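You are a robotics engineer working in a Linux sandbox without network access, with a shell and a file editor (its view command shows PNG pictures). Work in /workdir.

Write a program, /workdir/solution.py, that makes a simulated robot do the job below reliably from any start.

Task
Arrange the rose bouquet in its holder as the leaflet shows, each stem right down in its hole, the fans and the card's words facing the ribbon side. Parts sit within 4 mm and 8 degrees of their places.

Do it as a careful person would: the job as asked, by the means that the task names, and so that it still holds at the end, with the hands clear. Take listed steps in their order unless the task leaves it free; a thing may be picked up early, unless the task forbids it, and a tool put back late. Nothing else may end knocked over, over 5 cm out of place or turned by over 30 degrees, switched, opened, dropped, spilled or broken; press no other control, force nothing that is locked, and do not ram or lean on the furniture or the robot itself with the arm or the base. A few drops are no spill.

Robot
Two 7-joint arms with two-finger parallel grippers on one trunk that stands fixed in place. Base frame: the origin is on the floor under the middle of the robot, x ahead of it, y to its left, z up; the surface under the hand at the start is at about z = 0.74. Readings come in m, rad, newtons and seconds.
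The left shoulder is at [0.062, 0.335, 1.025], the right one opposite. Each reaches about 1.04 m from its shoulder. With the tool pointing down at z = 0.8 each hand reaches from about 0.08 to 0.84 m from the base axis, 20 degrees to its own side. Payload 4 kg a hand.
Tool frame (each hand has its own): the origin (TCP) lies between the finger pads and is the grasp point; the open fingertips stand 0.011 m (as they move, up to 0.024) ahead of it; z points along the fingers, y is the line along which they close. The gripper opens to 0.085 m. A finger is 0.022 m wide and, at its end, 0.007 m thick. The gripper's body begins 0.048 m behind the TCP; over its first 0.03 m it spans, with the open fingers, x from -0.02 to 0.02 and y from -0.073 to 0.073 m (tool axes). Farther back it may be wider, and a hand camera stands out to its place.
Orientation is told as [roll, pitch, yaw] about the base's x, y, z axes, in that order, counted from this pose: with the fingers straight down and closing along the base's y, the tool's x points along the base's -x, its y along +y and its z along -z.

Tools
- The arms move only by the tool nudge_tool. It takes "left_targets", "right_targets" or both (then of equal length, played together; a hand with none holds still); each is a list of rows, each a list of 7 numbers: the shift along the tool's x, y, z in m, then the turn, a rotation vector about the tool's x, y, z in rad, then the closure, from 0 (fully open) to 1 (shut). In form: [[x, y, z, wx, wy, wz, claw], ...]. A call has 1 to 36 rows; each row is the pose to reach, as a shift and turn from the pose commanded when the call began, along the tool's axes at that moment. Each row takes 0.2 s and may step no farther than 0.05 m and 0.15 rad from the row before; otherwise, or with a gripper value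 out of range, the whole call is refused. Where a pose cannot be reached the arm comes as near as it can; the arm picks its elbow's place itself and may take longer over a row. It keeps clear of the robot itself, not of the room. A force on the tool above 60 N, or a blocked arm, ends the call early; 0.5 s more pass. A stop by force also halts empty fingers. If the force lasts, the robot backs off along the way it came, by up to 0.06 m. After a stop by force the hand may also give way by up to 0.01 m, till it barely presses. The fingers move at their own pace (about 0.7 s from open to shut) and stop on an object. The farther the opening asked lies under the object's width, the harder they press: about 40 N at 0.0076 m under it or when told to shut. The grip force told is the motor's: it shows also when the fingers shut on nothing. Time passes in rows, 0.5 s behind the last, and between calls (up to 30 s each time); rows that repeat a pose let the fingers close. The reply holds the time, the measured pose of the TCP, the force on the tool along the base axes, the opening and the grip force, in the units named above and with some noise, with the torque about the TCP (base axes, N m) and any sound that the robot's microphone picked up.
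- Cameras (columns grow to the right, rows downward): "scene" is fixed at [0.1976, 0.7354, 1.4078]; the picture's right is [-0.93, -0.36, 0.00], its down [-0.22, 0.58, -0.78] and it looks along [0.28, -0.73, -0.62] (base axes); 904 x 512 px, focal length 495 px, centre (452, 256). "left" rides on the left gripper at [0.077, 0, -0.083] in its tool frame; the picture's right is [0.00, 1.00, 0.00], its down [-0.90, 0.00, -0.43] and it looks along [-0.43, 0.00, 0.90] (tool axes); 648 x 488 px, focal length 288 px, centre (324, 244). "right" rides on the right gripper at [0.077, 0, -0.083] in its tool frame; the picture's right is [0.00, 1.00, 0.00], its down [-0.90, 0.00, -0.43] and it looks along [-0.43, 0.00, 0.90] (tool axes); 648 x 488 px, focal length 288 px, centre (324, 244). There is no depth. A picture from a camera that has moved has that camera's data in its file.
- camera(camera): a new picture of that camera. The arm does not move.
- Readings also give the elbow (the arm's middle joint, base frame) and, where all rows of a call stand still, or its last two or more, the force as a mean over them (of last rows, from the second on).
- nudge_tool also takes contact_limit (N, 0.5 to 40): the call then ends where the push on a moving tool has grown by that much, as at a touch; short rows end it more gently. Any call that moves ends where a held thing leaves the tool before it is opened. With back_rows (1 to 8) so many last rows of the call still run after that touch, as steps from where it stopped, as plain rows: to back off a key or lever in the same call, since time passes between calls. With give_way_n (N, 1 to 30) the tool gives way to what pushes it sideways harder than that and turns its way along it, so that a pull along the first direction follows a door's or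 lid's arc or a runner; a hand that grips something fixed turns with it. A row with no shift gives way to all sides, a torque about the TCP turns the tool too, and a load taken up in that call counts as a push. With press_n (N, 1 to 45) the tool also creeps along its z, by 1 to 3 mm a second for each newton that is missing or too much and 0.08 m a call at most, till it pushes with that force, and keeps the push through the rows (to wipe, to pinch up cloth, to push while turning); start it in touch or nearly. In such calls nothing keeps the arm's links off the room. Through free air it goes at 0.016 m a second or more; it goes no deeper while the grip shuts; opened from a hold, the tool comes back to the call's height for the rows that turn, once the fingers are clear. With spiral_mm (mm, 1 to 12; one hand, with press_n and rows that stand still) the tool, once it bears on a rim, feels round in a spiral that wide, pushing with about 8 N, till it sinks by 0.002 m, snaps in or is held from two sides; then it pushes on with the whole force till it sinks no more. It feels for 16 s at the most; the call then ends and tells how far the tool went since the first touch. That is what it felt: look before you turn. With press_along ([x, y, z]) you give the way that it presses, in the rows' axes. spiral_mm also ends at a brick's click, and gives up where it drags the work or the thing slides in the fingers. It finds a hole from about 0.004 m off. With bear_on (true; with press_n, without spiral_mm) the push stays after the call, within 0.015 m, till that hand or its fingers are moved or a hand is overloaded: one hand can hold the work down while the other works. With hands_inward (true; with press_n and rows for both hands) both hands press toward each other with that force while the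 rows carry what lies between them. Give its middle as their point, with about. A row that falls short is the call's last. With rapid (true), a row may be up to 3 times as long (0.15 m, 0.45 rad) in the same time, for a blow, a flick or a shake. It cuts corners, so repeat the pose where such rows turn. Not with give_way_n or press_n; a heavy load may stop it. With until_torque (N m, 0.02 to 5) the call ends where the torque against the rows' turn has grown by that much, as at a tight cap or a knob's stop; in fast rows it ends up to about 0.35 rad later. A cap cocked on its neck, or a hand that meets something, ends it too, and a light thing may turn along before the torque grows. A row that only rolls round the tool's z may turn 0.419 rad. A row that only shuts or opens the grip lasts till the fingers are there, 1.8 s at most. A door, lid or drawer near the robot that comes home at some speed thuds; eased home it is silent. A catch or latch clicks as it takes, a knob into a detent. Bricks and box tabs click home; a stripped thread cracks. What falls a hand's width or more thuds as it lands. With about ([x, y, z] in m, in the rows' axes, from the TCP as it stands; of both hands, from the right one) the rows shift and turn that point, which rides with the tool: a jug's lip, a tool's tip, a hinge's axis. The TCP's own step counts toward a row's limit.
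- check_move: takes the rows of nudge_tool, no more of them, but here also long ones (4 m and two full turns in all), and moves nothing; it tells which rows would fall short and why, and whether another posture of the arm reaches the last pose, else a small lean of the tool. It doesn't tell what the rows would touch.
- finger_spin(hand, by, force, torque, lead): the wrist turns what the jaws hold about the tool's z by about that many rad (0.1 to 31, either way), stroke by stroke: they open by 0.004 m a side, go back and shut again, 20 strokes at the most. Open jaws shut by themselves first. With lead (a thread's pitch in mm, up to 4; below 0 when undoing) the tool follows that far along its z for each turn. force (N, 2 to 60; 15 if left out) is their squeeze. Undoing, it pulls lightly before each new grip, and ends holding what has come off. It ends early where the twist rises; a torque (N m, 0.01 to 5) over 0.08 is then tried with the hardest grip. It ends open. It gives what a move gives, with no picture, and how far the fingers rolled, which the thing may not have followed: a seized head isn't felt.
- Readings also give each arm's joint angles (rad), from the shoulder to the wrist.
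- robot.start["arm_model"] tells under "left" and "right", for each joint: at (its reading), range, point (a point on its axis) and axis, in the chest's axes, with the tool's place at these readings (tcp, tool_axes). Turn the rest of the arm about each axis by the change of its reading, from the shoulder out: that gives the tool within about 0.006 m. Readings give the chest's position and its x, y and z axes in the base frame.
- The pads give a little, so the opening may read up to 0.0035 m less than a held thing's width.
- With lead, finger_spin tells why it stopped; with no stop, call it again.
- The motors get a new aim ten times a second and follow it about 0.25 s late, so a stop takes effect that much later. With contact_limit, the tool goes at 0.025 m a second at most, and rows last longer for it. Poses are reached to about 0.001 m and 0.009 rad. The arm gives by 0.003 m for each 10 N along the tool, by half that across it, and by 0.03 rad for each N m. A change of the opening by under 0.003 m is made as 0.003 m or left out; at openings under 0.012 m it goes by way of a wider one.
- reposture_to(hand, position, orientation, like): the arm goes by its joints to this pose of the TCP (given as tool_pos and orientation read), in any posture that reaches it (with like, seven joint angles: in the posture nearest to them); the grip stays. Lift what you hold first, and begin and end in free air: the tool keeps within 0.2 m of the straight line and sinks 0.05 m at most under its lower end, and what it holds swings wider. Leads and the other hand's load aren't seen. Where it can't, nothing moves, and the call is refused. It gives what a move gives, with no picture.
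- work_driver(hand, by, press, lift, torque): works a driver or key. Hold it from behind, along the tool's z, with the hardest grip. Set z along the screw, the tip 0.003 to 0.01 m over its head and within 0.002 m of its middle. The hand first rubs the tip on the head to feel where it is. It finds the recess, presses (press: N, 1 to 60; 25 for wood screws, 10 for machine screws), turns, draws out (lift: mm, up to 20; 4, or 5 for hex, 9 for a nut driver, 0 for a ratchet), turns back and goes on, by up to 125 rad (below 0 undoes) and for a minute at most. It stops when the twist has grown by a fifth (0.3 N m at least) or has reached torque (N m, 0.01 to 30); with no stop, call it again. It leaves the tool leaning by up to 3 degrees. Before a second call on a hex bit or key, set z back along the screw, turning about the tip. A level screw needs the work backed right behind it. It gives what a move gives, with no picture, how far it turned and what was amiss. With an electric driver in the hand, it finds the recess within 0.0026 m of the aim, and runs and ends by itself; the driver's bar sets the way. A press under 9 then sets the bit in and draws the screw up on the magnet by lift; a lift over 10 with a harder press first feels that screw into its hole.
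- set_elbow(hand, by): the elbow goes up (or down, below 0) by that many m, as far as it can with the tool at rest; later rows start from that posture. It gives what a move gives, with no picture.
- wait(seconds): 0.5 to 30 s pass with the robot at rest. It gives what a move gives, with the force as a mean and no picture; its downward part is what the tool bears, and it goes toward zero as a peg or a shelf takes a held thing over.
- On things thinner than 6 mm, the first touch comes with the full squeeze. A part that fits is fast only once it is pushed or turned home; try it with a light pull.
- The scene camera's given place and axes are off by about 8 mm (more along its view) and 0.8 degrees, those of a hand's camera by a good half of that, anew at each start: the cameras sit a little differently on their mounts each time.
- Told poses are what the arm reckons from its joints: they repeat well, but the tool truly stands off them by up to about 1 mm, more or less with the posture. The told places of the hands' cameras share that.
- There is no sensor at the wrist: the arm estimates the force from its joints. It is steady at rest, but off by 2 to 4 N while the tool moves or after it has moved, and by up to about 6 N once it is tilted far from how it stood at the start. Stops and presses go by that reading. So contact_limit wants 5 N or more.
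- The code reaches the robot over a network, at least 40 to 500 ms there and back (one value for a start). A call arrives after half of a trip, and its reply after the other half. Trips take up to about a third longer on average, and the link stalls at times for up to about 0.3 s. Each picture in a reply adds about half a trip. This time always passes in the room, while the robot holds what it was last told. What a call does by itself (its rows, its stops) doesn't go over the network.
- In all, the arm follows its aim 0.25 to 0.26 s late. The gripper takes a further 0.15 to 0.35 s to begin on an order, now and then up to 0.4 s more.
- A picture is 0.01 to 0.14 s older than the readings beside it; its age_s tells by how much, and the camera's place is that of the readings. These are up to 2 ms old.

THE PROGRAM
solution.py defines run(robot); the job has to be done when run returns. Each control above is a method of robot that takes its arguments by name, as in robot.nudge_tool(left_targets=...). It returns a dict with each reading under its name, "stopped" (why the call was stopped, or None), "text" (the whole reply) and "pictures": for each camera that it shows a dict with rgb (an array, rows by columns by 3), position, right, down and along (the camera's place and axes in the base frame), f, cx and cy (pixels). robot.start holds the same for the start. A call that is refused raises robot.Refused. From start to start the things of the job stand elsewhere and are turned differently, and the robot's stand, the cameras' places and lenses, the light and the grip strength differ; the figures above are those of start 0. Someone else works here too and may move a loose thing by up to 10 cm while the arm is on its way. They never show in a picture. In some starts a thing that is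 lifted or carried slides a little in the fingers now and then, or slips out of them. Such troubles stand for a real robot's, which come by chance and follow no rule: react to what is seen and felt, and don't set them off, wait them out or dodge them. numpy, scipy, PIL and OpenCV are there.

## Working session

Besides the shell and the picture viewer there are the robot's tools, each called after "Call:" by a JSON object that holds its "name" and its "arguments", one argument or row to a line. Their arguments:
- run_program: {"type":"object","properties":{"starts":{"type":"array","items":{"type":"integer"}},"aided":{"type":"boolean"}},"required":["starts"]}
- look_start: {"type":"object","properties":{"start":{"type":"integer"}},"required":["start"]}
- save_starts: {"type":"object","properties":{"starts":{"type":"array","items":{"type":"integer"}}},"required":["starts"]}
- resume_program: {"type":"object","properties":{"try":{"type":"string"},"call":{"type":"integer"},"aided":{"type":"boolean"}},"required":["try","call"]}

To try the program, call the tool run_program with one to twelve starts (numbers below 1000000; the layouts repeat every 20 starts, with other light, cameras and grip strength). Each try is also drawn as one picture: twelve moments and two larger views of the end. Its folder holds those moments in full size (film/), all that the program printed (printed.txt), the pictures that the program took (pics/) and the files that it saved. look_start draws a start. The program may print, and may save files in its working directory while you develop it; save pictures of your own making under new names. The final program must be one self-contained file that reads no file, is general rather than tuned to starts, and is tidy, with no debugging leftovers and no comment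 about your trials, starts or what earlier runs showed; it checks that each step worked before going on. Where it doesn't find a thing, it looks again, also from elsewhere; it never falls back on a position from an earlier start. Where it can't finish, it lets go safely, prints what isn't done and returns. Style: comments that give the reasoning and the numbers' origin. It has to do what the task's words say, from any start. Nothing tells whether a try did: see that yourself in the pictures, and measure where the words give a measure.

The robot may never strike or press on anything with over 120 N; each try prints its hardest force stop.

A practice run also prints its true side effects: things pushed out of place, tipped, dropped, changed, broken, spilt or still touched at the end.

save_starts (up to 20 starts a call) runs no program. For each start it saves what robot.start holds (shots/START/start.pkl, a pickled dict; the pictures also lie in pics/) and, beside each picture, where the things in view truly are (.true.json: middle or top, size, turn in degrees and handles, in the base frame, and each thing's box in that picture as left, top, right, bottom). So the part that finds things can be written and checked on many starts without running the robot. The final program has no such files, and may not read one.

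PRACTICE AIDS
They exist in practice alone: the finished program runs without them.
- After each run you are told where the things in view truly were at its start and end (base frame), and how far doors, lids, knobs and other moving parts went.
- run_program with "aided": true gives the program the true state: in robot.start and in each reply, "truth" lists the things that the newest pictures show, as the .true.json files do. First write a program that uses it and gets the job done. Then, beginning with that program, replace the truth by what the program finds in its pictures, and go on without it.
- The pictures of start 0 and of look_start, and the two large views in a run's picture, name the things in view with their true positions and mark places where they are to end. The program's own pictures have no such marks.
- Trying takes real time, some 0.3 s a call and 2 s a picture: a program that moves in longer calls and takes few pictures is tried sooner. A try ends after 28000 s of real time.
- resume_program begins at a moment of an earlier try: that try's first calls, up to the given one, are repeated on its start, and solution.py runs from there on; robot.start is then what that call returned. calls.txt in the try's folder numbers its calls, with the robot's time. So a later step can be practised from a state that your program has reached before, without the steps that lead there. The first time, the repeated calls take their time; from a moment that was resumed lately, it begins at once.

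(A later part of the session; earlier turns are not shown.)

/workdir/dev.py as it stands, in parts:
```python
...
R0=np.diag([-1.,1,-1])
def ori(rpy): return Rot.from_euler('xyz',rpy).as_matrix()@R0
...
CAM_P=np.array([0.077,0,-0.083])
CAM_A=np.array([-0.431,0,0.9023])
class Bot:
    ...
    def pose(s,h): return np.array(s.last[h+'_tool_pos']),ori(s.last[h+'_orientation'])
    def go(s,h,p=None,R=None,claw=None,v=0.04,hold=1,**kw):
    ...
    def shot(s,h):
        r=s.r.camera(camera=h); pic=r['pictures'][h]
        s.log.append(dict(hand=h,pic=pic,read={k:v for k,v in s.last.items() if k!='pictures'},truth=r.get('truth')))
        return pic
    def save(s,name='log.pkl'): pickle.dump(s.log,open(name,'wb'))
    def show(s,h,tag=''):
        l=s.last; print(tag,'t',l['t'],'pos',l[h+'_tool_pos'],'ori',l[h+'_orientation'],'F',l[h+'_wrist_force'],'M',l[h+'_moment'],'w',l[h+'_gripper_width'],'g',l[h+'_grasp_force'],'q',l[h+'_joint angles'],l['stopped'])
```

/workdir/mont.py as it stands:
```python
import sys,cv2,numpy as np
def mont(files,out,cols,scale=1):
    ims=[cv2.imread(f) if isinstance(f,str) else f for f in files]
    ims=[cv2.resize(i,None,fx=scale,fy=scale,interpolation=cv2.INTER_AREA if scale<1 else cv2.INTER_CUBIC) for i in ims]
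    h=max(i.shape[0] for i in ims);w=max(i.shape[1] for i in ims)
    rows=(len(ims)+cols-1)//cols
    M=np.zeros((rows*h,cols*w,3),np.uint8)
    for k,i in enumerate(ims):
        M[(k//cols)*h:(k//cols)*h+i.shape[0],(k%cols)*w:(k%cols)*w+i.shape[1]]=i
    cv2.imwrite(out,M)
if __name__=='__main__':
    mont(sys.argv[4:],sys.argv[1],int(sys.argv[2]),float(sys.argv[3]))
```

```bash
cd /workdir; cat > calib_test.py <<'E'
import os; os.environ['OPENBLAS_NUM_THREADS']='1'
import pickle,cv2,numpy as np,sys,time
from scipy.optimize import least_squares
from scipy.spatial.transform import Rotation as Rot
from dev import ori
L=pickle.load(open(sys.argv[1],'rb'))
def cam(p):
    U,_,Vt=np.linalg.svd(np.stack([p['right'],p['down'],p['along']],1)); return np.array(p['position']),U@Vt
sift=cv2.SIFT_create(1500,contrastThreshold=0.02)
out={}
for h in('left','right'):
    V=[l for l in L if l['hand']==h]
    mask=np.full((488,648),255,np.uint8)
    cv2.fillPoly(mask,[np.array([[0,350],[130,330],[180,285],[235,285],[225,430],[423,430],[413,285],[470,285],[520,330],[648,350],[648,488],[0,488]])],0)
    F=[]
    for l in V:
        k,d=sift.detectAndCompute(cv2.cvtColor(l['pic']['rgb'],cv2.COLOR_RGB2GRAY),mask)
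        F.append((np.array([q.pt for q in k])+0.25,d))
    bf=cv2.BFMatcher()
    I=[];J=[];A=[];B=[]
    for i in range(len(V)):
        for j in range(i):
            m=[a for a,b in bf.knnMatch(F[i][1],F[j][1],k=2) if a.distance<0.7*b.distance]
            for a in m: I.append(i);J.append(j);A.append(F[i][0][a.queryIdx]);B.append(F[j][0][a.trainIdx])
    I,J,A,B=map(np.array,(I,J,A,B))
    C=np.array([cam(l['pic'])[0] for l in V]);RR=np.array([cam(l['pic'])[1] for l in V]);f=V[0]['pic']['f']
    def res(x,sel=slice(None)):
        R=RR@Rot.from_rotvec(x[3:6]).as_matrix(); c=C+RR@x[:3]
        ff=f*(1+x[6]) if len(x)>6 else f
        def ray(P,K):
            n=(P-[324,244])/ff
            if len(x)>7: n=n*(1+x[7]*(n**2).sum(1,keepdims=True))
            return np.einsum('nij,nj->ni',R[K],np.c_[n,np.ones(len(n))])
        a=ray(A[sel],I[sel]);b=ray(B[sel],J[sel]);t=c[I[sel]]-c[J[sel]]
        na=np.cross(t,b);nb=np.cross(t,a)
        return ff*(a*na).sum(1)/np.sqrt((na**2).sum(1)+(nb**2).sum(1)+1e-12)
    x=np.zeros(6); sel=abs(res(x))<12
    for s in(5,1,0.4): x=least_squares(res,x,loss='cauchy',f_scale=s,x_scale=0.01,args=(sel,)).x
    sel=abs(res(x))<2;out[h]=x
    for n in (6,7,8):
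        y=least_squares(res,np.r_[x,np.zeros(n-6)],loss='cauchy',f_scale=0.4,x_scale=0.01,args=(sel,)).x
        r=res(y,sel);print(h,sel.sum(),np.median(abs(r)).round(3),(y[:3]*1000).round(2),np.degrees(y[3:6]).round(3),y[6:].round(4))
    for par in(0,1):
        s2=sel&((I+J)%2==par)
        y=least_squares(res,x,loss='cauchy',f_scale=0.4,x_scale=0.01,args=(s2,)).x;print('   half',(y[:3]*1000).round(2),np.degrees(y[3:6]).round(3))
    print([len(q[0]) for q in F],np.bincount(np.r_[I[sel],J[sel]]))
pickle.dump(out,open(sys.argv[1].replace('log','cal'),'wb'))
E
time python3 calib_test.py runs/004_start8/log.pkl
python3 - <<'E'
import pickle,numpy as np
from dev import ori
for s in range(0,20):
    d=pickle.load(open(f'shots/{s}/start.pkl','rb'))
    o=[]
    for h in('left','right'):
        p=d['pictures'][h];Rt=ori(d[h+'_orientation'])
        o+= [(Rt.T@(p['position']-d[h+'_tool_pos'])).round(4),(Rt.T@p['along']).round(3),p['f']]
    print(s,*o,d['pictures']['scene']['position'],d['pictures']['scene']['f'])
E
```

```text
left 829 0.319 [-1.2   1.22 -6.84] [0.385 0.22  0.093] []
left 829 0.306 [-1.24  1.21 -7.39] [0.378 0.225 0.092] [0.0017]
left 829 0.309 [-1.24  1.28 -7.52] [0.392 0.226 0.087] [ 0.0015 -0.0012]
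   half [-1.18  1.43 -6.88] [0.428 0.215 0.107]
   half [-1.51  1.15 -6.86] [0.371 0.263 0.082]
[515, 468, 439, 459, 400, 327, 460, 515, 389, 425, 409, 470, 447, 892, 839] [131 155 119 152 131  79 203 155  85  91  67  58  97  92  43]
right 884 0.257 [ 2.97 -0.35  2.45] [-0.138  0.001  0.581] []
right 884 0.257 [ 2.97 -0.35  2.45] [-0.137  0.001  0.581] [-0.]
right 884 0.259 [ 2.97 -0.36  2.47] [-0.139  0.002  0.581] [0.0001 0.0004]
   half [ 3.04 -0.26  2.3 ] [-0.15  -0.015  0.563]
   half [ 3.04 -0.56  2.49] [-0.143  0.     0.607]
[780, 827, 727, 988, 922, 915, 704, 756, 723, 849, 1066, 335] [179 235 159 209 127 145 173  97  90 159 142  53]
0 [ 0.0766 -0.0005 -0.0823] [-0.431 -0.002  0.902] 288.1 [ 0.0768 -0.0006 -0.0829] [-0.432 -0.001  0.902] 288.1 [0.1976 0.7354 1.4078] 495.3
1 [ 0.0767 -0.0001 -0.0829] [-0.43   0.001  0.903] 288.1 [ 0.077  -0.0005 -0.0834] [-0.431  0.001  0.902] 288.1 [-0.2308  0.7677  2.2356] 703.4
2 [ 0.0769  0.0005 -0.0827] [-0.43   0.     0.903] 288.1 [ 0.0768  0.0002 -0.0832] [-0.431  0.     0.903] 288.1 [-0.0666 -0.3859  1.7248] 703.4
3 [ 0.0774  0.0001 -0.0825] [-0.429 -0.     0.903] 288.1 [ 0.0773 -0.0003 -0.0832] [-0.428  0.001  0.904] 288.1 [0.1215 0.6295 1.4414] 573.9
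4 [ 0.077   0.0004 -0.0827] [-0.43   0.     0.903] 288.1 [ 0.077   0.0004 -0.0833] [-0.43  -0.001  0.903] 288.1 [-0.0064 -0.6995  1.7398] 604.7
5 [ 0.0763  0.0002 -0.0823] [-0.43  -0.001  0.903] 288.1 [ 0.0766  0.     -0.0832] [-0.429  0.     0.903] 288.1 [0.0632 0.7494 1.6174] 703.4
6 [ 0.0766  0.0004 -0.0828] [-0.428 -0.001  0.904] 288.1 [ 0.0785  0.0002 -0.0824] [-0.429 -0.002  0.904] 288.1 [-0.0194 -0.6442  1.6202] 627.4
7 [ 0.0773  0.0003 -0.0827] [-0.431  0.001  0.902] 288.1 [ 0.0773 -0.0002 -0.0835] [-0.43   0.001  0.903] 288.1 [0.0963 0.6469 1.5251] 612.4
8 [ 0.0764  0.0002 -0.0828] [-0.428  0.     0.904] 288.1 [ 0.0771  0.0002 -0.083 ] [-0.429  0.     0.903] 288.1 [-0.6665  0.8126  1.9525] 703.4
9 [ 0.0772  0.0004 -0.0824] [-0.43  -0.001  0.903] 288.1 [ 0.0771  0.0001 -0.083 ] [-0.43  -0.     0.903] 288.1 [0.1824 0.8463 1.4384] 483.5
10 [ 0.0768 -0.0001 -0.0827] [-0.431 -0.     0.902] 288.1 [ 0.0767 -0.0003 -0.083 ] [-0.43  -0.     0.903] 288.1 [ 0.0454 -0.5981  1.5926] 694.0
11 [ 0.077   0.0003 -0.0825] [-0.431 -0.002  0.902] 288.1 [ 0.0769  0.0002 -0.0833] [-0.43  -0.001  0.903] 288.1 [0.0742 0.9611 1.1603] 615.1
12 [ 0.0765 -0.0006 -0.0824] [-0.43  -0.001  0.903] 288.1 [ 0.0765 -0.     -0.0832] [-0.431 -0.001  0.903] 288.1 [0.1699 0.9672 1.1252] 700.8
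13 [ 0.0766  0.0002 -0.0826] [-0.43  -0.001  0.903] 288.1 [ 0.0769  0.0004 -0.083 ] [-0.431 -0.     0.902] 288.1 [0.1554 0.7558 1.4494] 491.9
14 [ 0.0771  0.0002 -0.0828] [-0.43   0.     0.903] 288.1 [ 0.0771 -0.0001 -0.0831] [-0.43   0.001  0.903] 288.1 [ 0.1599 -0.0385  1.8927] 703.4
15 [ 0.0765 -0.0002 -0.0827] [-0.431  0.002  0.902] 288.1 [ 0.0764 -0.     -0.0831] [-0.431  0.001  0.902] 288.1 [0.0618 0.7174 1.4809] 664.9
16 [ 0.0771 -0.0006 -0.0824] [-0.43  -0.002  0.903] 288.1 [ 0.0767 -0.0006 -0.083 ] [-0.431 -0.002  0.902] 288.1 [0.107  0.6289 1.5187] 617.7
17 [ 0.0772 -0.0001 -0.0822] [-0.429 -0.001  0.903] 288.1 [ 0.0769 -0.0003 -0.0831] [-0.429  0.     0.903] 288.1 [0.2086 0.6756 1.5713] 537.2
18 [ 0.0766  0.0007 -0.0824] [-0.43  -0.001  0.903] 288.1 [ 0.0772  0.0005 -0.0832] [-0.43  -0.001  0.903] 288.1 [0.101  0.7357 1.502 ] 503.9
19 [ 0.0772  0.0002 -0.0822] [-0.43   0.001  0.903] 288.1 [ 0.0774 -0.0001 -0.083 ] [-0.429  0.003  0.903] 288.1 [0.3831 0.7875 1.3832] 573.4
real	0m2.172s
user	0m2.808s
sys	0m0.249s
```

```bash
cd /workdir; cat > geo.py <<'E'
import os; os.environ['OPENBLAS_NUM_THREADS']='1'
import pickle,cv2,numpy as np,sys,time
from scipy.optimize import least_squares
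from scipy import ndimage as ndi
from scipy.spatial.transform import Rotation as Rot
from mont import mont
np.set_printoptions(precision=4,suppress=True,linewidth=160)
class V:
    def __init__(s,p,x):
        U,_,Vt=np.linalg.svd(np.stack([p['right'],p['down'],p['along']],1)); R=U@Vt
        s.c=np.array(p['position'])+R@x[:3]; s.R=R@Rot.from_rotvec(x[3:6]).as_matrix(); s.f=p['f']; s.rgb=p['rgb']
    def proj(s,P):
        q=(np.asarray(P)-s.c)@s.R; return q[...,:2]/q[...,2:]*s.f+[323.5,243.5]
    def ray(s,uv):
        n=(np.asarray(uv,float)-[323.5,243.5])/s.f; d=np.concatenate([n,np.ones(n.shape[:-1]+(1,))],-1)@s.R.T; return d/np.linalg.norm(d,axis=-1,keepdims=True)
    def onz(s,uv,z):
        d=s.ray(uv); return s.c+d*((z-s.c[2])/d[...,2:])
    def ortho(s,o,ex,ey,w,h,res):
        X,Y=np.meshgrid(np.arange(w)*res,np.arange(h)*res)
        uv=s.proj(np.array(o)+X[...,None]*ex+Y[...,None]*ey).astype(np.float32)
        return cv2.remap(s.rgb,uv[...,0],uv[...,1],cv2.INTER_CUBIC)
def load(run,cal=None):
    L=pickle.load(open(f'{run}/log.pkl','rb'));C=pickle.load(open(f'{cal or run}/cal.pkl','rb'))
    return [V(l['pic'],C[l['hand']]) for l in L],L
def tri(vs,uvs):
    A=np.zeros((3,3));b=np.zeros(3)
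    for v,uv in zip(vs,uvs):
        d=v.ray(uv);M=np.eye(3)-np.outer(d,d);A+=M;b+=M@v.c
    return np.linalg.solve(A,b)
E
cat > t1.py <<'E'
from geo import *
W,L=load('runs/004_start8')
def holes(v):
    g=v.rgb.astype(np.float32)[...,1]
    cl=cv2.morphologyEx(cv2.GaussianBlur(g,(0,0),0.8),cv2.MORPH_CLOSE,np.ones((15,15)))
    d=1-g/np.maximum(cl,1)
    lab,n=ndi.label(d>0.45);out=[]
    for i,sl in enumerate(ndi.find_objects(lab)):
        m=lab==i+1
        if not 8<m.sum()<150: continue
        m2=ndi.binary_dilation(m,iterations=2); ring=ndi.binary_dilation(m2,iterations=2)&~m2
        c=v.rgb[ring].mean(0)
        if c[1]<1.1*c[0] or g[ring].std()>12: continue
        bg=np.median(g[ring]);lo=np.percentile(g[m],20);w=np.clip((bg-g)/(bg-lo),-0.3,1.1)*m2
        out.append((*ndi.center_of_mass(w)[::-1],w.sum()))
    return np.array(out).reshape(-1,3)
H=[holes(v) for v in W]
for name,c,z,n,sp in(('low',[0.343,0.341],0.792,3,.05),('med',[0.417,0.341],0.812,4,.05),('tall',[0.491,0.342],0.832,5,.042)):
    P=[]
    for k in range(n):
        p=np.array([c[0],c[1]+(k-(n-1)/2)*sp,z]);vs=[];uv=[];ar=[]
        for v,h in zip(W[:15],H):
            if len(h):
                e=np.linalg.norm(h[:,:2]-v.proj(p),axis=1)
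                if e.min()<6: vs.append(v);uv.append(h[e.argmin(),:2]);ar.append(h[e.argmin(),2])
        X=tri(vs,uv);P.append(X)
        r=[np.linalg.norm(v.proj(X)-u) for v,u in zip(vs,uv)]
        dia=[2*np.sqrt(a/np.pi*((X-v.c)@v.R[:,2])**3/v.f**2/abs((X-v.c)[2])) for v,a in zip(vs,ar)]
        print(name,X,len(vs),np.round(r,2),np.median(dia).round(4))
    print(np.linalg.norm(np.diff(P,axis=0),axis=1))
# holder ortho views
yaw=np.radians(10);ex=np.array([np.cos(yaw),np.sin(yaw),0]);ey=np.array([-np.sin(yaw),np.cos(yaw),0]);ez=np.array([0,0,1.])
o=np.array([0.46,0.063,0])
def grid(im,x0,y0,res,sy=1):
    im=im[...,::-1].copy()
    for k in range(-30,100):
        x=int(round((k*0.01-x0)/res))
        if 0<=x<im.shape[1]: cv2.line(im,(x,0),(x,8),(255,255,0),1); cv2.putText(im,str(k),(x-6,20),0,0.35,(255,255,0))
        y=int(round((k*0.01-y0)/res*sy))
        if 0<=y<im.shape[0]: cv2.line(im,(0,y),(8,y),(255,255,0),1); cv2.putText(im,str(k),(10,y+4),0,0.35,(255,255,0))
    return im
r=0.0003
a=grid(W[9].ortho(o+0.81*ez-0.125*ex+0.1*ey,ex,-ey,840,660,r),-0.125,0.1,r,-1)
b=grid(W[9].ortho(o+0.743*ez-0.125*ex+0.1*ey,ex,-ey,840,660,r),-0.125,0.1,r,-1)
c=grid(W[10].ortho(o+0.84*ez+0.1055*ex+0.1*ey,-ey,-ez,840,400,r),-0.1,0.1,r,-1)
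d=grid(W[12].ortho(o+0.84*ez-0.125*ex-0.08*ey,ex,-ez,840,400,r),-0.125,0.1,r,-1)
mont([a,b,c,d],'tmp/a.png',2)
E
python3 t1.py
```

```text
low [0.3424 0.289  0.7913] 8 [0.4  0.17 0.04 0.07 0.05 0.37 0.18 0.21] 0.0056
low [0.3503 0.3412 0.8172] 1 [0.] 0.005
low [0.3414 0.3929 0.7912] 7 [0.21 0.31 0.17 0.06 0.11 0.31 0.2 ] 0.0056
[0.0588 0.0585]
med [0.4167 0.2638 0.8112] 6 [0.06 0.11 0.04 0.09 0.24 0.02] 0.0055
med [0.4162 0.3155 0.8106] 4 [0.14 0.06 0.13 0.28] 0.0053
med [0.4156 0.3676 0.811 ] 5 [0.17 0.21 0.16 0.11 0.21] 0.0053
med [0.4161 0.3873 0.9015] 1 [0.] 0.0032
[0.0517 0.0521 0.0926]
tall [0.4908 0.2525 0.8312] 5 [0.1  0.19 0.11 0.36 0.3 ] 0.0054
tall [0.4904 0.2964 0.831 ] 8 [0.17 0.2  0.18 0.29 0.16 0.09 0.15 0.23] 0.0054
tall [0.49   0.3424 0.8311] 8 [0.16 0.24 0.12 0.23 0.11 0.24 0.19 0.33] 0.0054
tall [0.4895 0.3883 0.8311] 7 [0.05 0.2  0.15 0.24 0.11 0.17 0.32] 0.0054
tall [0.4893 0.4325 0.8302] 2 [0.06 0.06] 0.0054
[0.0439 0.046  0.0459 0.0441]
```

View /workdir/tmp/a.png

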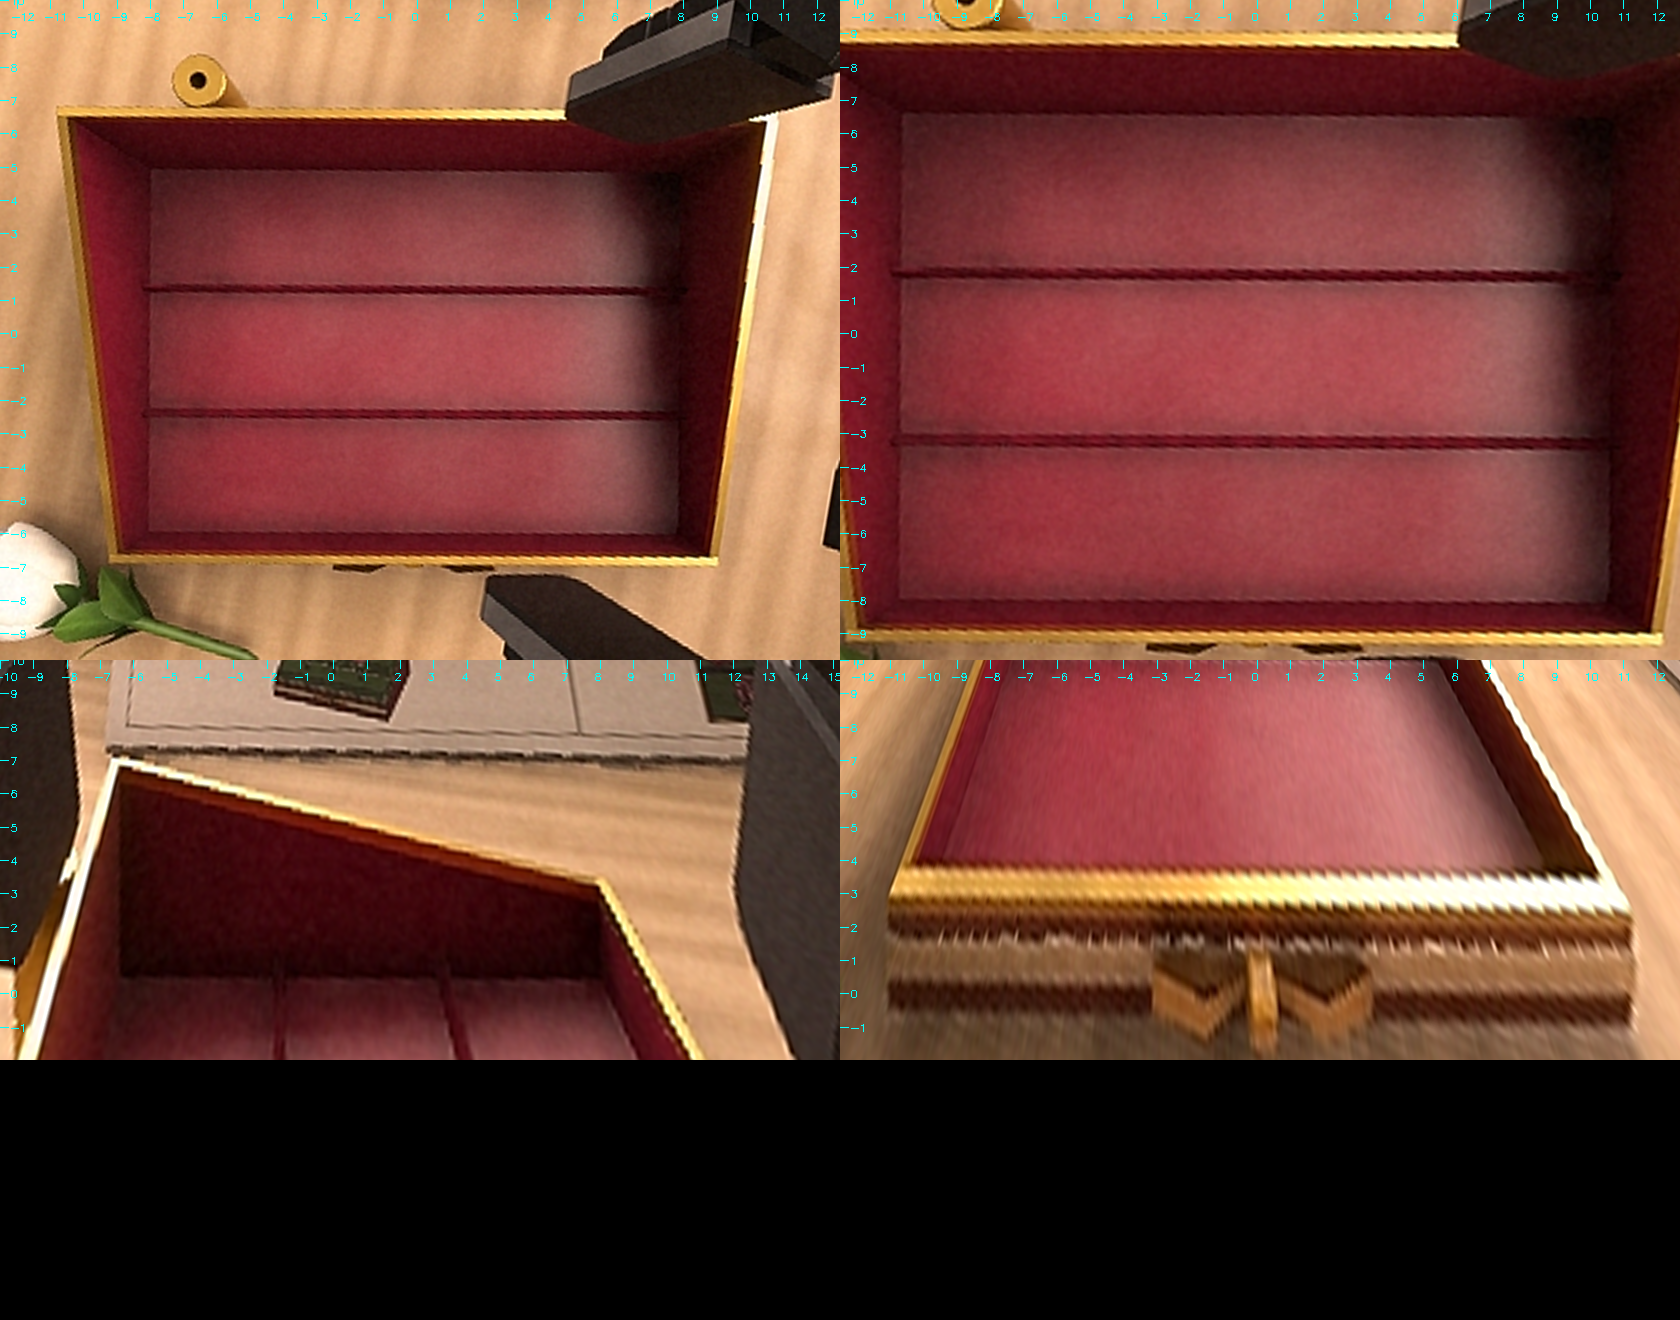

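```bash
cd /workdir
cat > kin0.py <<'E'
import numpy as np
from scipy.spatial.transform import Rotation as Rot
def rotvecs(v): return Rot.from_rotvec(np.reshape(v,(-1,3))).as_matrix().reshape(np.shape(v)[:-1]+(3,3))
class Chain:
    def __init__(s,start,h):
        m=start['arm_model'][h]; A=np.array(start['chest axes']).T; o=np.array(start['chest position'])
        s.at=np.array(m['at']); s.lo,s.hi=np.array(m['range']).T
        s.pt=np.array(m['point'])@A.T+o; s.ax=np.array(m['axis'])@A.T; s.ax/=np.linalg.norm(s.ax,axis=1,keepdims=True)
        s.tcp=A@m['tcp']+o; s.R=Rot.from_matrix(A@np.array(m['tool_axes']).T).as_matrix()
    def fk(s,q):
        q=np.atleast_2d(q); n=len(q); R=np.tile(np.eye(3),(n,1,1)); t=np.zeros((n,3))
        E=rotvecs((q-s.at)[:,:,None]*s.ax); P=np.empty((n,7,3)); A=np.empty((n,7,3))
        for i in range(7):
            P[:,i]=R@s.pt[i]+t; A[:,i]=R@s.ax[i]; R=R@E[:,i]; t=P[:,i]-R@s.pt[i]
        return R@s.tcp+t,R@s.R,P,A
    def ik(s,p,R,q,it=60,margin=0.12):
        q=np.array(np.atleast_2d(q),float)
        for k in range(it):
            pp,RR,P,A=s.fk(q)
            e=np.c_[p-pp,0.3*Rot.from_matrix(R@RR.transpose(0,2,1)).as_rotvec()]
            J=np.concatenate([np.cross(A,pp[:,None]-P),0.3*A],2).transpose(0,2,1)
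            g=np.zeros_like(q); g[:,2]=-0.1*q[:,2]
            g+=0.5*(np.maximum(0,s.lo+0.4-q)-np.maximum(0,q-s.hi+0.4))
            if k>it-10: g*=0
            Jp=J.transpose(0,2,1)@np.linalg.inv(J@J.transpose(0,2,1)+1e-4*np.eye(6))
            d=(Jp@(e-(J@g[...,None])[...,0])[...,None])[...,0]+g
            d*=np.minimum(1,0.4/np.maximum(abs(d).max(1,keepdims=True),1e-9))
            q=np.clip(q+d,s.lo+margin,s.hi-margin)
        return q,np.linalg.norm(e,axis=1)
E
cat >> dev.py <<'E'
from kin0 import Chain
def rpy(R): return [float(a) for a in Rot.from_matrix(R@R0).as_euler('xyz')]
def frame(z,x):
    z=np.array(z,float);z/=np.linalg.norm(z);x=np.array(x,float);x=x-z*(x@z);x/=np.linalg.norm(x);return np.stack([x,np.cross(z,x),z],1)
def jump(s,h,p,R):
    if not hasattr(s,'ch'): s.ch={k:Chain(s.r.start if 'arm_model' in s.r.start else pickle.load(open('/workdir/shots/8/start.pkl','rb')),k) for k in('left','right')}
    seeds=np.array([[0,0.5,0,1.5,a,b,c] for a,b in((0,1.2),(1,1.2),(-1,1.2),(0,-0.8)) for c in(-2,0,2)])
    q,e=s.ch[h].ik(np.array(p),R,seeds)
    now=np.array(s.last[h+'_joint angles'])
    k=np.argmin(1e3*np.maximum(e-0.002,0)+0.2*abs(q-now).sum(1)+abs(q[:,2]))
    t=s.last['t']
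    try: s.last=s.r.reposture_to(hand=h,position=[float(a) for a in p],orientation=rpy(R),like=[float(a) for a in q[k]])
    except s.r.Refused as x: print('REFUSED',h,p,x,q[k].round(2),e[k]); return False
    s.cmd[h]=(np.array(p,float),R); pp,RR=s.pose(h)
    print('jump',h,'dt',round(s.last['t']-t,1),'err',(1000*(pp-p)).round(1),Rot.from_matrix(RR.T@R).as_rotvec().round(3),'q',q[k].round(2),'dq',(s.last[h+'_joint angles']-q[k]).round(2),round(e[k],4),s.last['stopped'])
    return True
Bot.jump=jump
def aim(s,h,target,dist,along,up=(0,0,1)):
    "camera looks along `along`; fingers on the `up` side"
    C=frame(along,up); M=frame(CAM_A,[-1,0,0]); R=C@M.T
    p=np.array(target)-R@(CAM_A*dist+CAM_P)
    return s.jump(h,p,R)
Bot.aim=aim
def settle(s,t=0.5): s.last=s.r.wait(seconds=t)
Bot.settle=settle
def claw_for(w): return float(np.clip(1-w/0.085,0,1))
E
python3 - <<'E'
from dev import *
d=pickle.load(open('shots/8/start.pkl','rb'));L=pickle.load(open('runs/004_start8/log.pkl','rb'))
for l in L[::3]:
    h=l['hand'];c=Chain(d,h);p,R,_,_=c.fk(l['read'][h+'_joint angles'])
    print(h,(1000*(p[0]-l['read'][h+'_tool_pos'])).round(1),Rot.from_matrix(R[0].T@ori(l['read'][h+'_orientation'])).as_rotvec().round(4))
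E
cat > solution.py <<'E'
import sys; sys.path.insert(0,'/workdir')
from dev import *
def run(robot):
    b=Bot(robot); t0=time.time()
    def mount(h):
        b.settle(1); p=b.shot(h); t,R=b.pose(h)
        print('  mount',h,(1000*R.T@(p['position']-t)).round(1),(R.T@p['along']).round(4),(R.T@p['right']).round(4))
    mount('left');mount('right')
    b.jump('left',[0.42,0.25,1.15],ori([0,0,0])); mount('left')
    G=np.array([0.42,-0.2,1.05])
    b.jump('right',G,ori([0,0,np.pi/2])); mount('right')
    b.aim('left',G+[0,0,0.05],0.3,[0,-1,0]); mount('left')
    for c in (0.2,0.4,0.6,0.8,0.9,1.0):
        b.go('right',claw=c,hold=3); b.show('right'); b.shot('left')
    b.go('right',claw=0.4,hold=3)
    b.jump('right',G,ori([0,0,0])); mount('right'); b.shot('left')
    b.aim('left',G+[0,0,0.12],0.35,[0,-1,0]); mount('left')
    b.jump('right',G,ori([0,0,-np.pi/2])); mount('right'); b.shot('left')
    b.save()
    print(time.time()-t0)
E
```

```text
left [-0.3  0.4 -0.1] [ 0.0003 -0.0008  0.0006]
left [-0.  -0.5  0.3] [ 0.0013  0.0012 -0.0003]
left [-0.3  0.2  0.5] [ 0.0007 -0.0003  0.0002]
left [0.1 0.5 0.4] [0.001  0.0021 0.0019]
left [0.6 0.4 0.4] [-0.0011 -0.0004  0.0011]
right [-0.3 -0.5 -0. ] [-0.002  -0.0007  0.0009]
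right [-0.1  0.2  0.2] [-0.0002  0.0018  0.0008]
right [-0.4  0.2  0.4] [-0.0022  0.0004  0.0015]
right [-0.2  0.2 -0.3] [-0.0002 -0.0003  0.0018]
```

Call:
{"name": "run_program", "arguments": {
  "starts": [8],
  "aided": true
}}

```text
start 8: the program ran to its end; ended at 74 s after 37 calls; force stops 0; side effects: none; picture: runs/005_start8/film.png
truly, at the start (base frame, m): bouquet holder middle [0.46, 0.063, 0.775], turned 10.0 degrees; low foam strip middle [0.343, 0.341, 0.77], turned -89.0 degrees; medium foam strip middle [0.417, 0.341, 0.78], turned -89.0 degrees; tall foam strip middle [0.491, 0.342, 0.79], turned -89.0 degrees; short rose middle [0.306, -0.166, 0.755], turned 21.0 degrees; short rose middle [0.353, -0.277, 0.802], turned -84.0 degrees; short rose middle [0.361, -0.354, 0.802], turned -84.0 degrees; short rose middle [0.369, -0.063, 0.756], turned 86.0 degrees; short rose middle [0.43, -0.269, 0.802], turned -84.0 degrees; short rose middle [0.438, -0.347, 0.802], turned -84.0 degrees; short rose middle [0.501, -0.185, 0.802], turned -84.0 degrees; short rose middle [0.51, -0.259, 0.802], turned -81.0 degrees; short rose middle [0.531, -0.27, 0.805], turned -59.0 degrees; eucalyptus sprig middle [0.58, -0.175, 0.827], turned -84.0 degrees; eucalyptus sprig middle [0.587, -0.253, 0.827], turned -84.0 degrees; card pick middle [0.59, -0.332, 0.828], turned -84.0 degrees
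truly, at the end (base frame, m): bouquet holder middle [0.46, 0.063, 0.775], turned 10.0 degrees; low foam strip middle [0.343, 0.341, 0.77], turned -89.0 degrees; medium foam strip middle [0.417, 0.341, 0.78], turned -89.0 degrees; tall foam strip middle [0.491, 0.342, 0.79], turned -89.0 degrees; short rose middle [0.306, -0.166, 0.755], turned 21.0 degrees; short rose middle [0.353, -0.277, 0.802], turned -84.0 degrees; short rose middle [0.361, -0.354, 0.802], turned -84.0 degrees; short rose middle [0.369, -0.063, 0.756], turned 86.0 degrees; short rose middle [0.43, -0.269, 0.802], turned -84.0 degrees; short rose middle [0.438, -0.347, 0.802], turned -84.0 degrees; short rose middle [0.501, -0.185, 0.802], turned -84.0 degrees; short rose middle [0.51, -0.259, 0.802], turned -81.0 degrees; short rose middle [0.531, -0.27, 0.805], turned -59.0 degrees; eucalyptus sprig middle [0.58, -0.175, 0.827], turned -84.0 degrees; eucalyptus sprig middle [0.587, -0.253, 0.827], turned -84.0 degrees; card pick middle [0.59, -0.332, 0.828], turned -84.0 degrees
4 -0.19  1.38  0.03  1.63  2.9 ] dq [-0.02  0.   -0.03  0.    0.    0.   -0.  ] 0.0 None
  mount left [ 76.9   0.6 -82.4] [-4.292e-01  2.000e-04  9.031e-01] [1.3e-03 1.0e+00 5.0e-04]
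jump right dt 13.5 err [ 0.   0.4 -0.5] [ 0.003 -0.     0.003] q [ 0.34  0.19  0.    1.64 -0.    1.32 -1.91] dq [-0.02  0.   -0.03 -0.    0.01  0.   -0.  ] 0.0 None
  mount right [ 76.5   0.1 -83.3] [-0.4296  0.002   0.9031] [ 5.e-04  1.e+00 -2.e-03]
jump left dt 9.2 err [ 0.1 -0.   0.5] [ 0.002 -0.001 -0.001] q [ 0.16  0.24 -0.    1.89  1.89 -1.21  2.04] dq [-0.02 -0.   -0.02 -0.    0.    0.01 -0.  ] 0.0 None
  mount left [ 77.3   0.2 -83.2] [-0.4297 -0.      0.903 ] [2.e-03 1.e+00 8.e-04]
 t 35.3 pos [0.42, -0.1995, 1.0495] ori [0.003, 0.0, 1.574] F [-1.4, 0.4, 0.0] M [0.0, -0.21, 0.22] w 0.0685 g 0.0 q [0.321, 0.19, -0.028, 1.634, 0.005, 1.319, -1.918] None
 t 37.2 pos [0.42, -0.1995, 1.0495] ori [0.003, 0.0, 1.574] F [-1.3, 0.5, -0.1] M [-0.03, -0.19, 0.21] w 0.0512 g 0.0 q [0.321, 0.19, -0.028, 1.634, 0.005, 1.319, -1.918] None
 t 39.2 pos [0.42, -0.1995, 1.0495] ori [0.003, 0.0, 1.574] F [-1.2, 0.4, 0.0] M [-0.01, -0.18, 0.22] w 0.0339 g 0.1 q [0.321, 0.19, -0.028, 1.634, 0.005, 1.319, -1.918] None
 t 41.3 pos [0.42, -0.1996, 1.0495] ori [0.003, 0.0, 1.574] F [-1.3, 0.4, -0.1] M [-0.01, -0.18, 0.23] w 0.0173 g 0.1 q [0.321, 0.19, -0.028, 1.634, 0.005, 1.319, -1.918] None
 t 43.3 pos [0.42, -0.1996, 1.0495] ori [0.003, 0.0, 1.574] F [-1.2, 0.4, 0.0] M [0.0, -0.16, 0.23] w 0.0083 g 0.0 q [0.321, 0.19, -0.028, 1.634, 0.005, 1.319, -1.918] None
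 t 45.2 pos [0.42, -0.1996, 1.0495] ori [0.003, 0.0, 1.574] F [-1.3, 0.4, -0.2] M [-0.01, -0.19, 0.22] w 0.0 g 34.4 q [0.321, 0.19, -0.028, 1.634, 0.005, 1.319, -1.918] None
jump right dt 14.2 err [ 0.2 -0.5  0. ] [-0.003  0.002  0.003] q [ 0.24  0.19 -0.13  1.63  0.02  1.32  2.77] dq [-0.03  0.   -0.04 -0.    0.01  0.   -0.01] 0.0 None
  mount right [ 77.    0.3 -83.3] [-4.281e-01 -3.000e-04  9.038e-01] [2.e-04 1.e+00 5.e-04]
jump left dt 1.7 err [ 0.3  0.8 -0.3] [ 0.002 -0.     0.003] q [ 0.02  0.15 -0.    1.75  1.99 -1.41  1.87] dq [ 0.03 -0.    0.03  0.   -0.01 -0.01  0.  ] 0.0 None
  mount left [ 76.9  -0.1 -83.1] [-0.4291  0.0015  0.9033] [ 2.5e-03  1.0e+00 -5.0e-04]
jump right dt 5.4 err [0.  0.3 0.2] [-0.003  0.002  0.004] q [ 0.34  0.19  0.    1.64 -0.    1.32  1.23] dq [ 0.    0.    0.   -0.    0.    0.01  0.  ] 0.0 None
  mount right [ 77.1   0.1 -83.3] [-0.4306 -0.0024  0.9026] [3.0e-04 1.0e+00 2.9e-03]
31.536751985549927
```

```bash
cd /workdir; cut -c1-230 runs/005*/printed.txt
```

```text
  mount left [ 76.5   0.3 -82.8] [-4.280e-01  3.000e-04  9.037e-01] [7.e-04 1.e+00 0.e+00]
  mount right [ 77.1   0.2 -83. ] [-0.429   0.      0.9034] [4.e-04 1.e+00 2.e-04]
jump left dt 2.1 err [ 0.2 -0.4  0.1] [-0.002 -0.    -0.002] q [ 0.06  0.14 -0.19  1.38  0.03  1.63  2.9 ] dq [-0.02  0.   -0.03  0.    0.    0.   -0.  ] 0.0 None
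  mount left [ 76.9   0.6 -82.4] [-4.292e-01  2.000e-04  9.031e-01] [1.3e-03 1.0e+00 5.0e-04]
jump right dt 13.5 err [ 0.   0.4 -0.5] [ 0.003 -0.     0.003] q [ 0.34  0.19  0.    1.64 -0.    1.32 -1.91] dq [-0.02  0.   -0.03 -0.    0.01  0.   -0.  ] 0.0 None
  mount right [ 76.5   0.1 -83.3] [-0.4296  0.002   0.9031] [ 5.e-04  1.e+00 -2.e-03]
jump left dt 9.2 err [ 0.1 -0.   0.5] [ 0.002 -0.001 -0.001] q [ 0.16  0.24 -0.    1.89  1.89 -1.21  2.04] dq [-0.02 -0.   -0.02 -0.    0.    0.01 -0.  ] 0.0 None
  mount left [ 77.3   0.2 -83.2] [-0.4297 -0.      0.903 ] [2.e-03 1.e+00 8.e-04]
 t 35.3 pos [0.42, -0.1995, 1.0495] ori [0.003, 0.0, 1.574] F [-1.4, 0.4, 0.0] M [0.0, -0.21, 0.22] w 0.0685 g 0.0 q [0.321, 0.19, -0.028, 1.634, 0.005, 1.319, -1.918] None
 t 37.2 pos [0.42, -0.1995, 1.0495] ori [0.003, 0.0, 1.574] F [-1.3, 0.5, -0.1] M [-0.03, -0.19, 0.21] w 0.0512 g 0.0 q [0.321, 0.19, -0.028, 1.634, 0.005, 1.319, -1.918] None
 t 39.2 pos [0.42, -0.1995, 1.0495] ori [0.003, 0.0, 1.574] F [-1.2, 0.4, 0.0] M [-0.01, -0.18, 0.22] w 0.0339 g 0.1 q [0.321, 0.19, -0.028, 1.634, 0.005, 1.319, -1.918] None
 t 41.3 pos [0.42, -0.1996, 1.0495] ori [0.003, 0.0, 1.574] F [-1.3, 0.4, -0.1] M [-0.01, -0.18, 0.23] w 0.0173 g 0.1 q [0.321, 0.19, -0.028, 1.634, 0.005, 1.319, -1.918] None
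 t 43.3 pos [0.42, -0.1996, 1.0495] ori [0.003, 0.0, 1.574] F [-1.2, 0.4, 0.0] M [0.0, -0.16, 0.23] w 0.0083 g 0.0 q [0.321, 0.19, -0.028, 1.634, 0.005, 1.319, -1.918] None
 t 45.2 pos [0.42, -0.1996, 1.0495] ori [0.003, 0.0, 1.574] F [-1.3, 0.4, -0.2] M [-0.01, -0.19, 0.22] w 0.0 g 34.4 q [0.321, 0.19, -0.028, 1.634, 0.005, 1.319, -1.918] None
jump right dt 14.2 err [ 0.2 -0.5  0. ] [-0.003  0.002  0.003] q [ 0.24  0.19 -0.13  1.63  0.02  1.32  2.77] dq [-0.03  0.   -0.04 -0.    0.01  0.   -0.01] 0.0 None
  mount right [ 77.    0.3 -83.3] [-4.281e-01 -3.000e-04  9.038e-01] [2.e-04 1.e+00 5.e-04]
jump left dt 1.7 err [ 0.3  0.8 -0.3] [ 0.002 -0.     0.003] q [ 0.02  0.15 -0.    1.75  1.99 -1.41  1.87] dq [ 0.03 -0.    0.03  0.   -0.01 -0.01  0.  ] 0.0 None
  mount left [ 76.9  -0.1 -83.1] [-0.4291  0.0015  0.9033] [ 2.5e-03  1.0e+00 -5.0e-04]
jump right dt 5.4 err [0.  0.3 0.2] [-0.003  0.002  0.004] q [ 0.34  0.19  0.    1.64 -0.    1.32  1.23] dq [ 0.    0.    0.   -0.    0.    0.01  0.  ] 0.0 None
  mount right [ 77.1   0.1 -83.3] [-0.4306 -0.0024  0.9026] [3.0e-04 1.0e+00 2.9e-03]
31.536751985549927
```

```bash
cd /workdir; cat >> geo.py <<'E'
def grid(im,x0,y0,res,sy=1,full=True):
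    im=im[...,::-1].copy(); ov=im.copy()
    for k in range(-40,140):
        x=int(round((k*0.01-x0)/res))
        if 0<=x<im.shape[1]: cv2.line(ov,(x,0),(x,im.shape[0] if full else 8),(255,255,0),1); cv2.putText(im,str(k),(x-6,12),0,0.33,(0,0,255))
        y=int(round((k*0.01-y0)/res*sy))
        if 0<=y<im.shape[0]: cv2.line(ov,(0,y),(im.shape[1] if full else 8,y),(255,255,0),1); cv2.putText(im,str(k),(1,y+4),0,0.33,(0,0,255))
    return cv2.addWeighted(im,0.8,ov,0.2,0)
def toolpose(l,h):
    from dev import ori
    return np.array(l['read'][h+'_tool_pos']),ori(l['read'][h+'_orientation'])
E
cat > t1.py <<'E'
from geo import *
W,L=load('runs/005_start8','runs/004_start8')
print(len(W))
o=[];r=0.0005
for i in (4,6,8,10,11,12,13):
    p,R=toolpose(L[i],'right');v=W[i]
    d=R.T@(v.c-p);k=0 if abs(d[1])>abs(d[0]) else 1
    print(i,d,L[i]['read']['right_gripper_width'])
    im=v.ortho(p-0.11*R[:,k]-0.22*R[:,2],R[:,k],R[:,2],480,520,r)
    im=(255*(im/255.)**0.6).astype(np.uint8)
    if i!=12:o.append(grid(im,-0.11,-0.22,r))
mont(o,'tmp/a.png',3,1.25)
E
python3 t1.py
```

```text
16
4 [-0.3067  0.0003 -0.0521] 0.0851
6 [-0.3066  0.0003 -0.0521] 0.0512
8 [-0.3067  0.0003 -0.0521] 0.0173
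10 [-0.3067  0.0003 -0.0521] 0.0
11 [ 0.0763  0.0032 -0.0809] 0.0515
12 [ 0.0003  0.3074 -0.0525] 0.0515
13 [ 0.0001  0.3567 -0.1221] 0.0515
```

View /workdir/tmp/a.png

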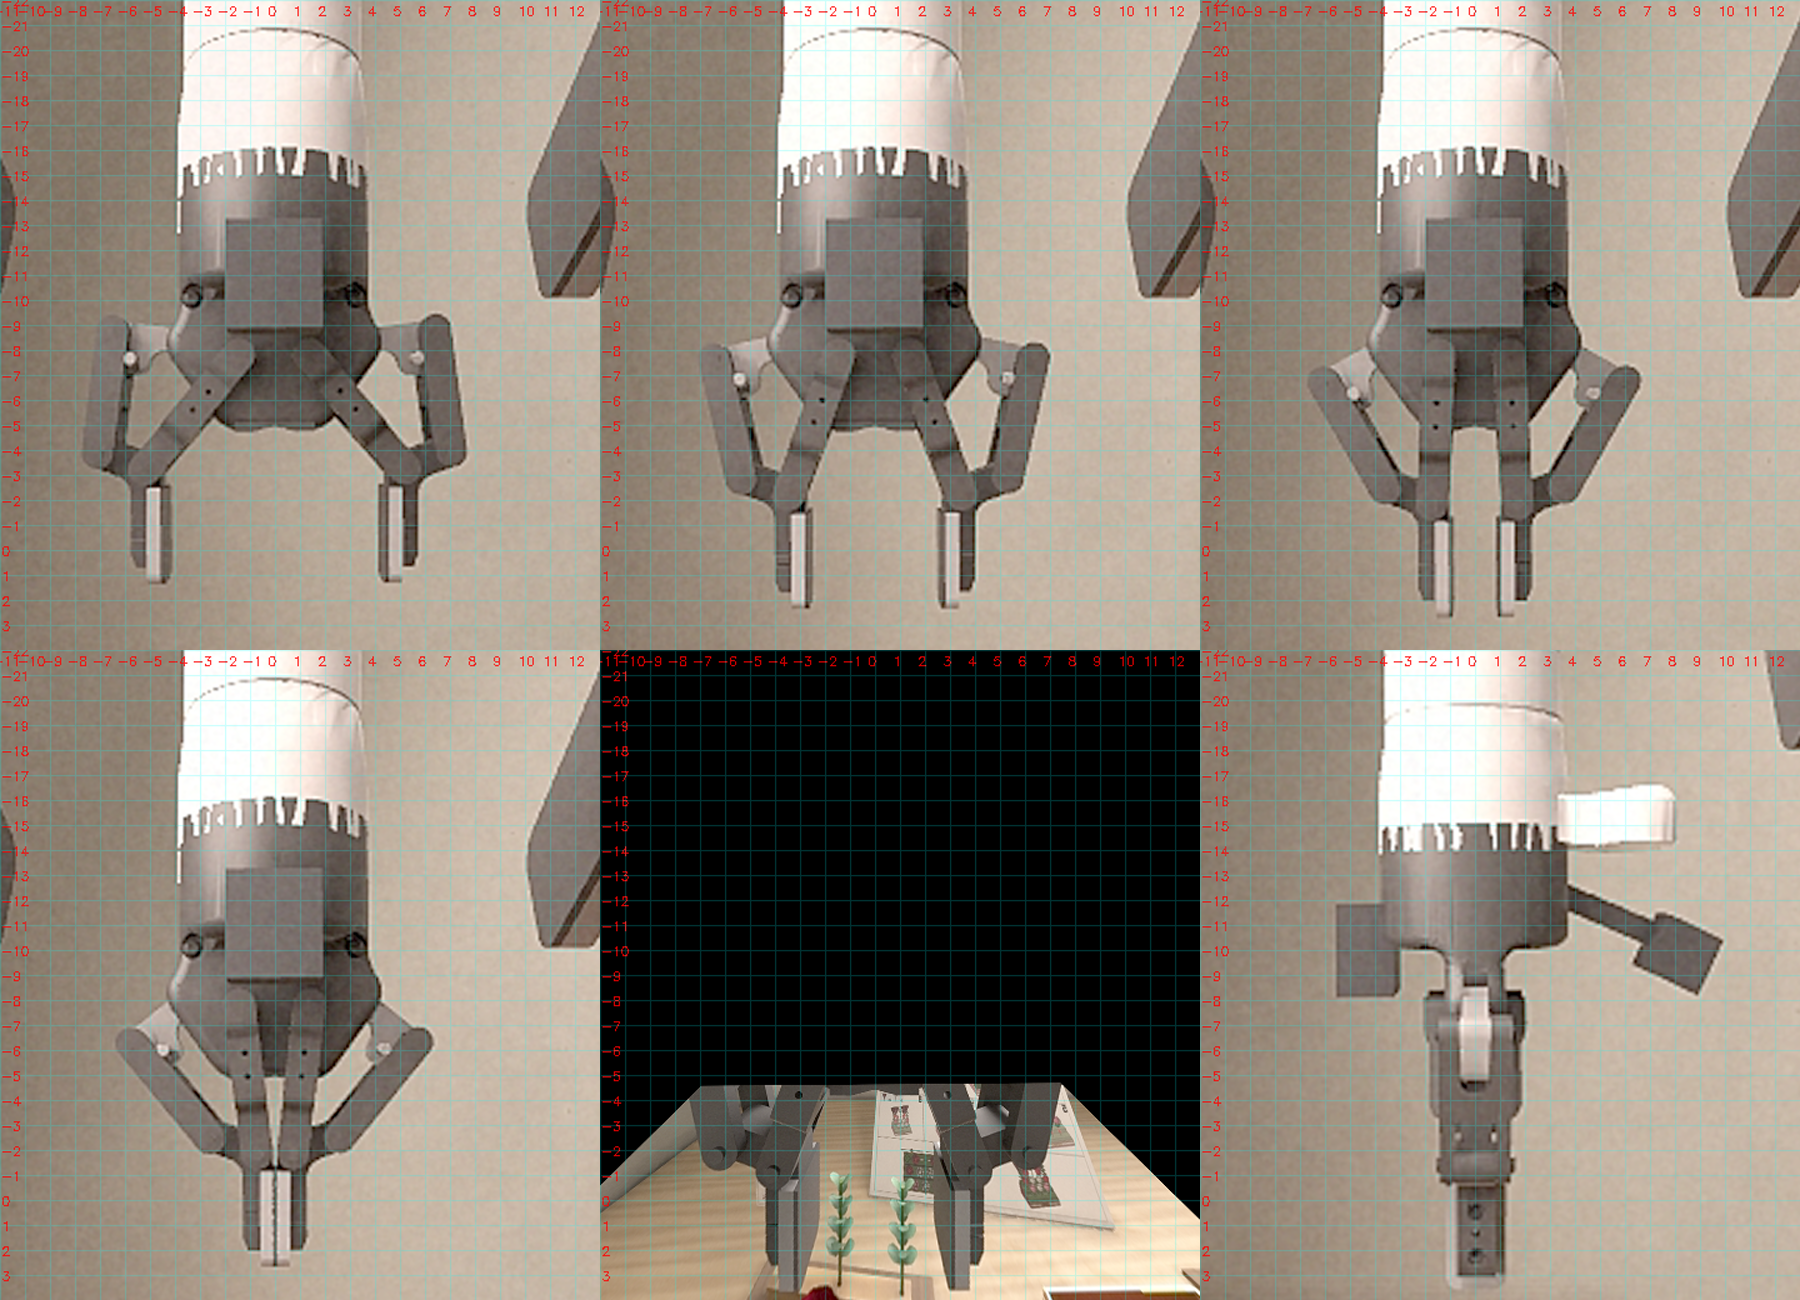

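```bash
cd /workdir
cat > t1.py <<'E'
from geo import *
W,L=load('runs/004_start8')
r=0.0005
a=grid(W[13].ortho([0.565,0.47,0.98],np.array([0,-1,0]),np.array([0,0,-1]),560,480,r),-0.47,0.98,r,-1)
b=grid(W[1].ortho([0.62,0.47,0.775],np.array([0,-1,0]),np.array([-1,0,0]),560,480,r),-0.47,0.62,r,-1)
c=grid(W[4].ortho([0.62,0.47,0.775],np.array([0,-1,0]),np.array([-1,0,0]),560,480,r),-0.47,0.62,r,-1)
d=grid(W[15].ortho([0.62,-0.13,0.77],np.array([0,-1,0]),np.array([-1,0,0]),560,660,r),0.13,0.62,r,-1)
e=grid(W[19].ortho([0.62,-0.13,0.77],np.array([0,-1,0]),np.array([-1,0,0]),560,660,r),0.13,0.62,r,-1)
f=grid(W[14].ortho([0.565,0.47,0.98],np.array([0,-1,0]),np.array([0,0,-1]),560,480,r),-0.47,0.98,r,-1)
mont([a,b,c,d,e,f],'tmp/a.png',3)
E
python3 t1.py
```

```text
(no output)
```

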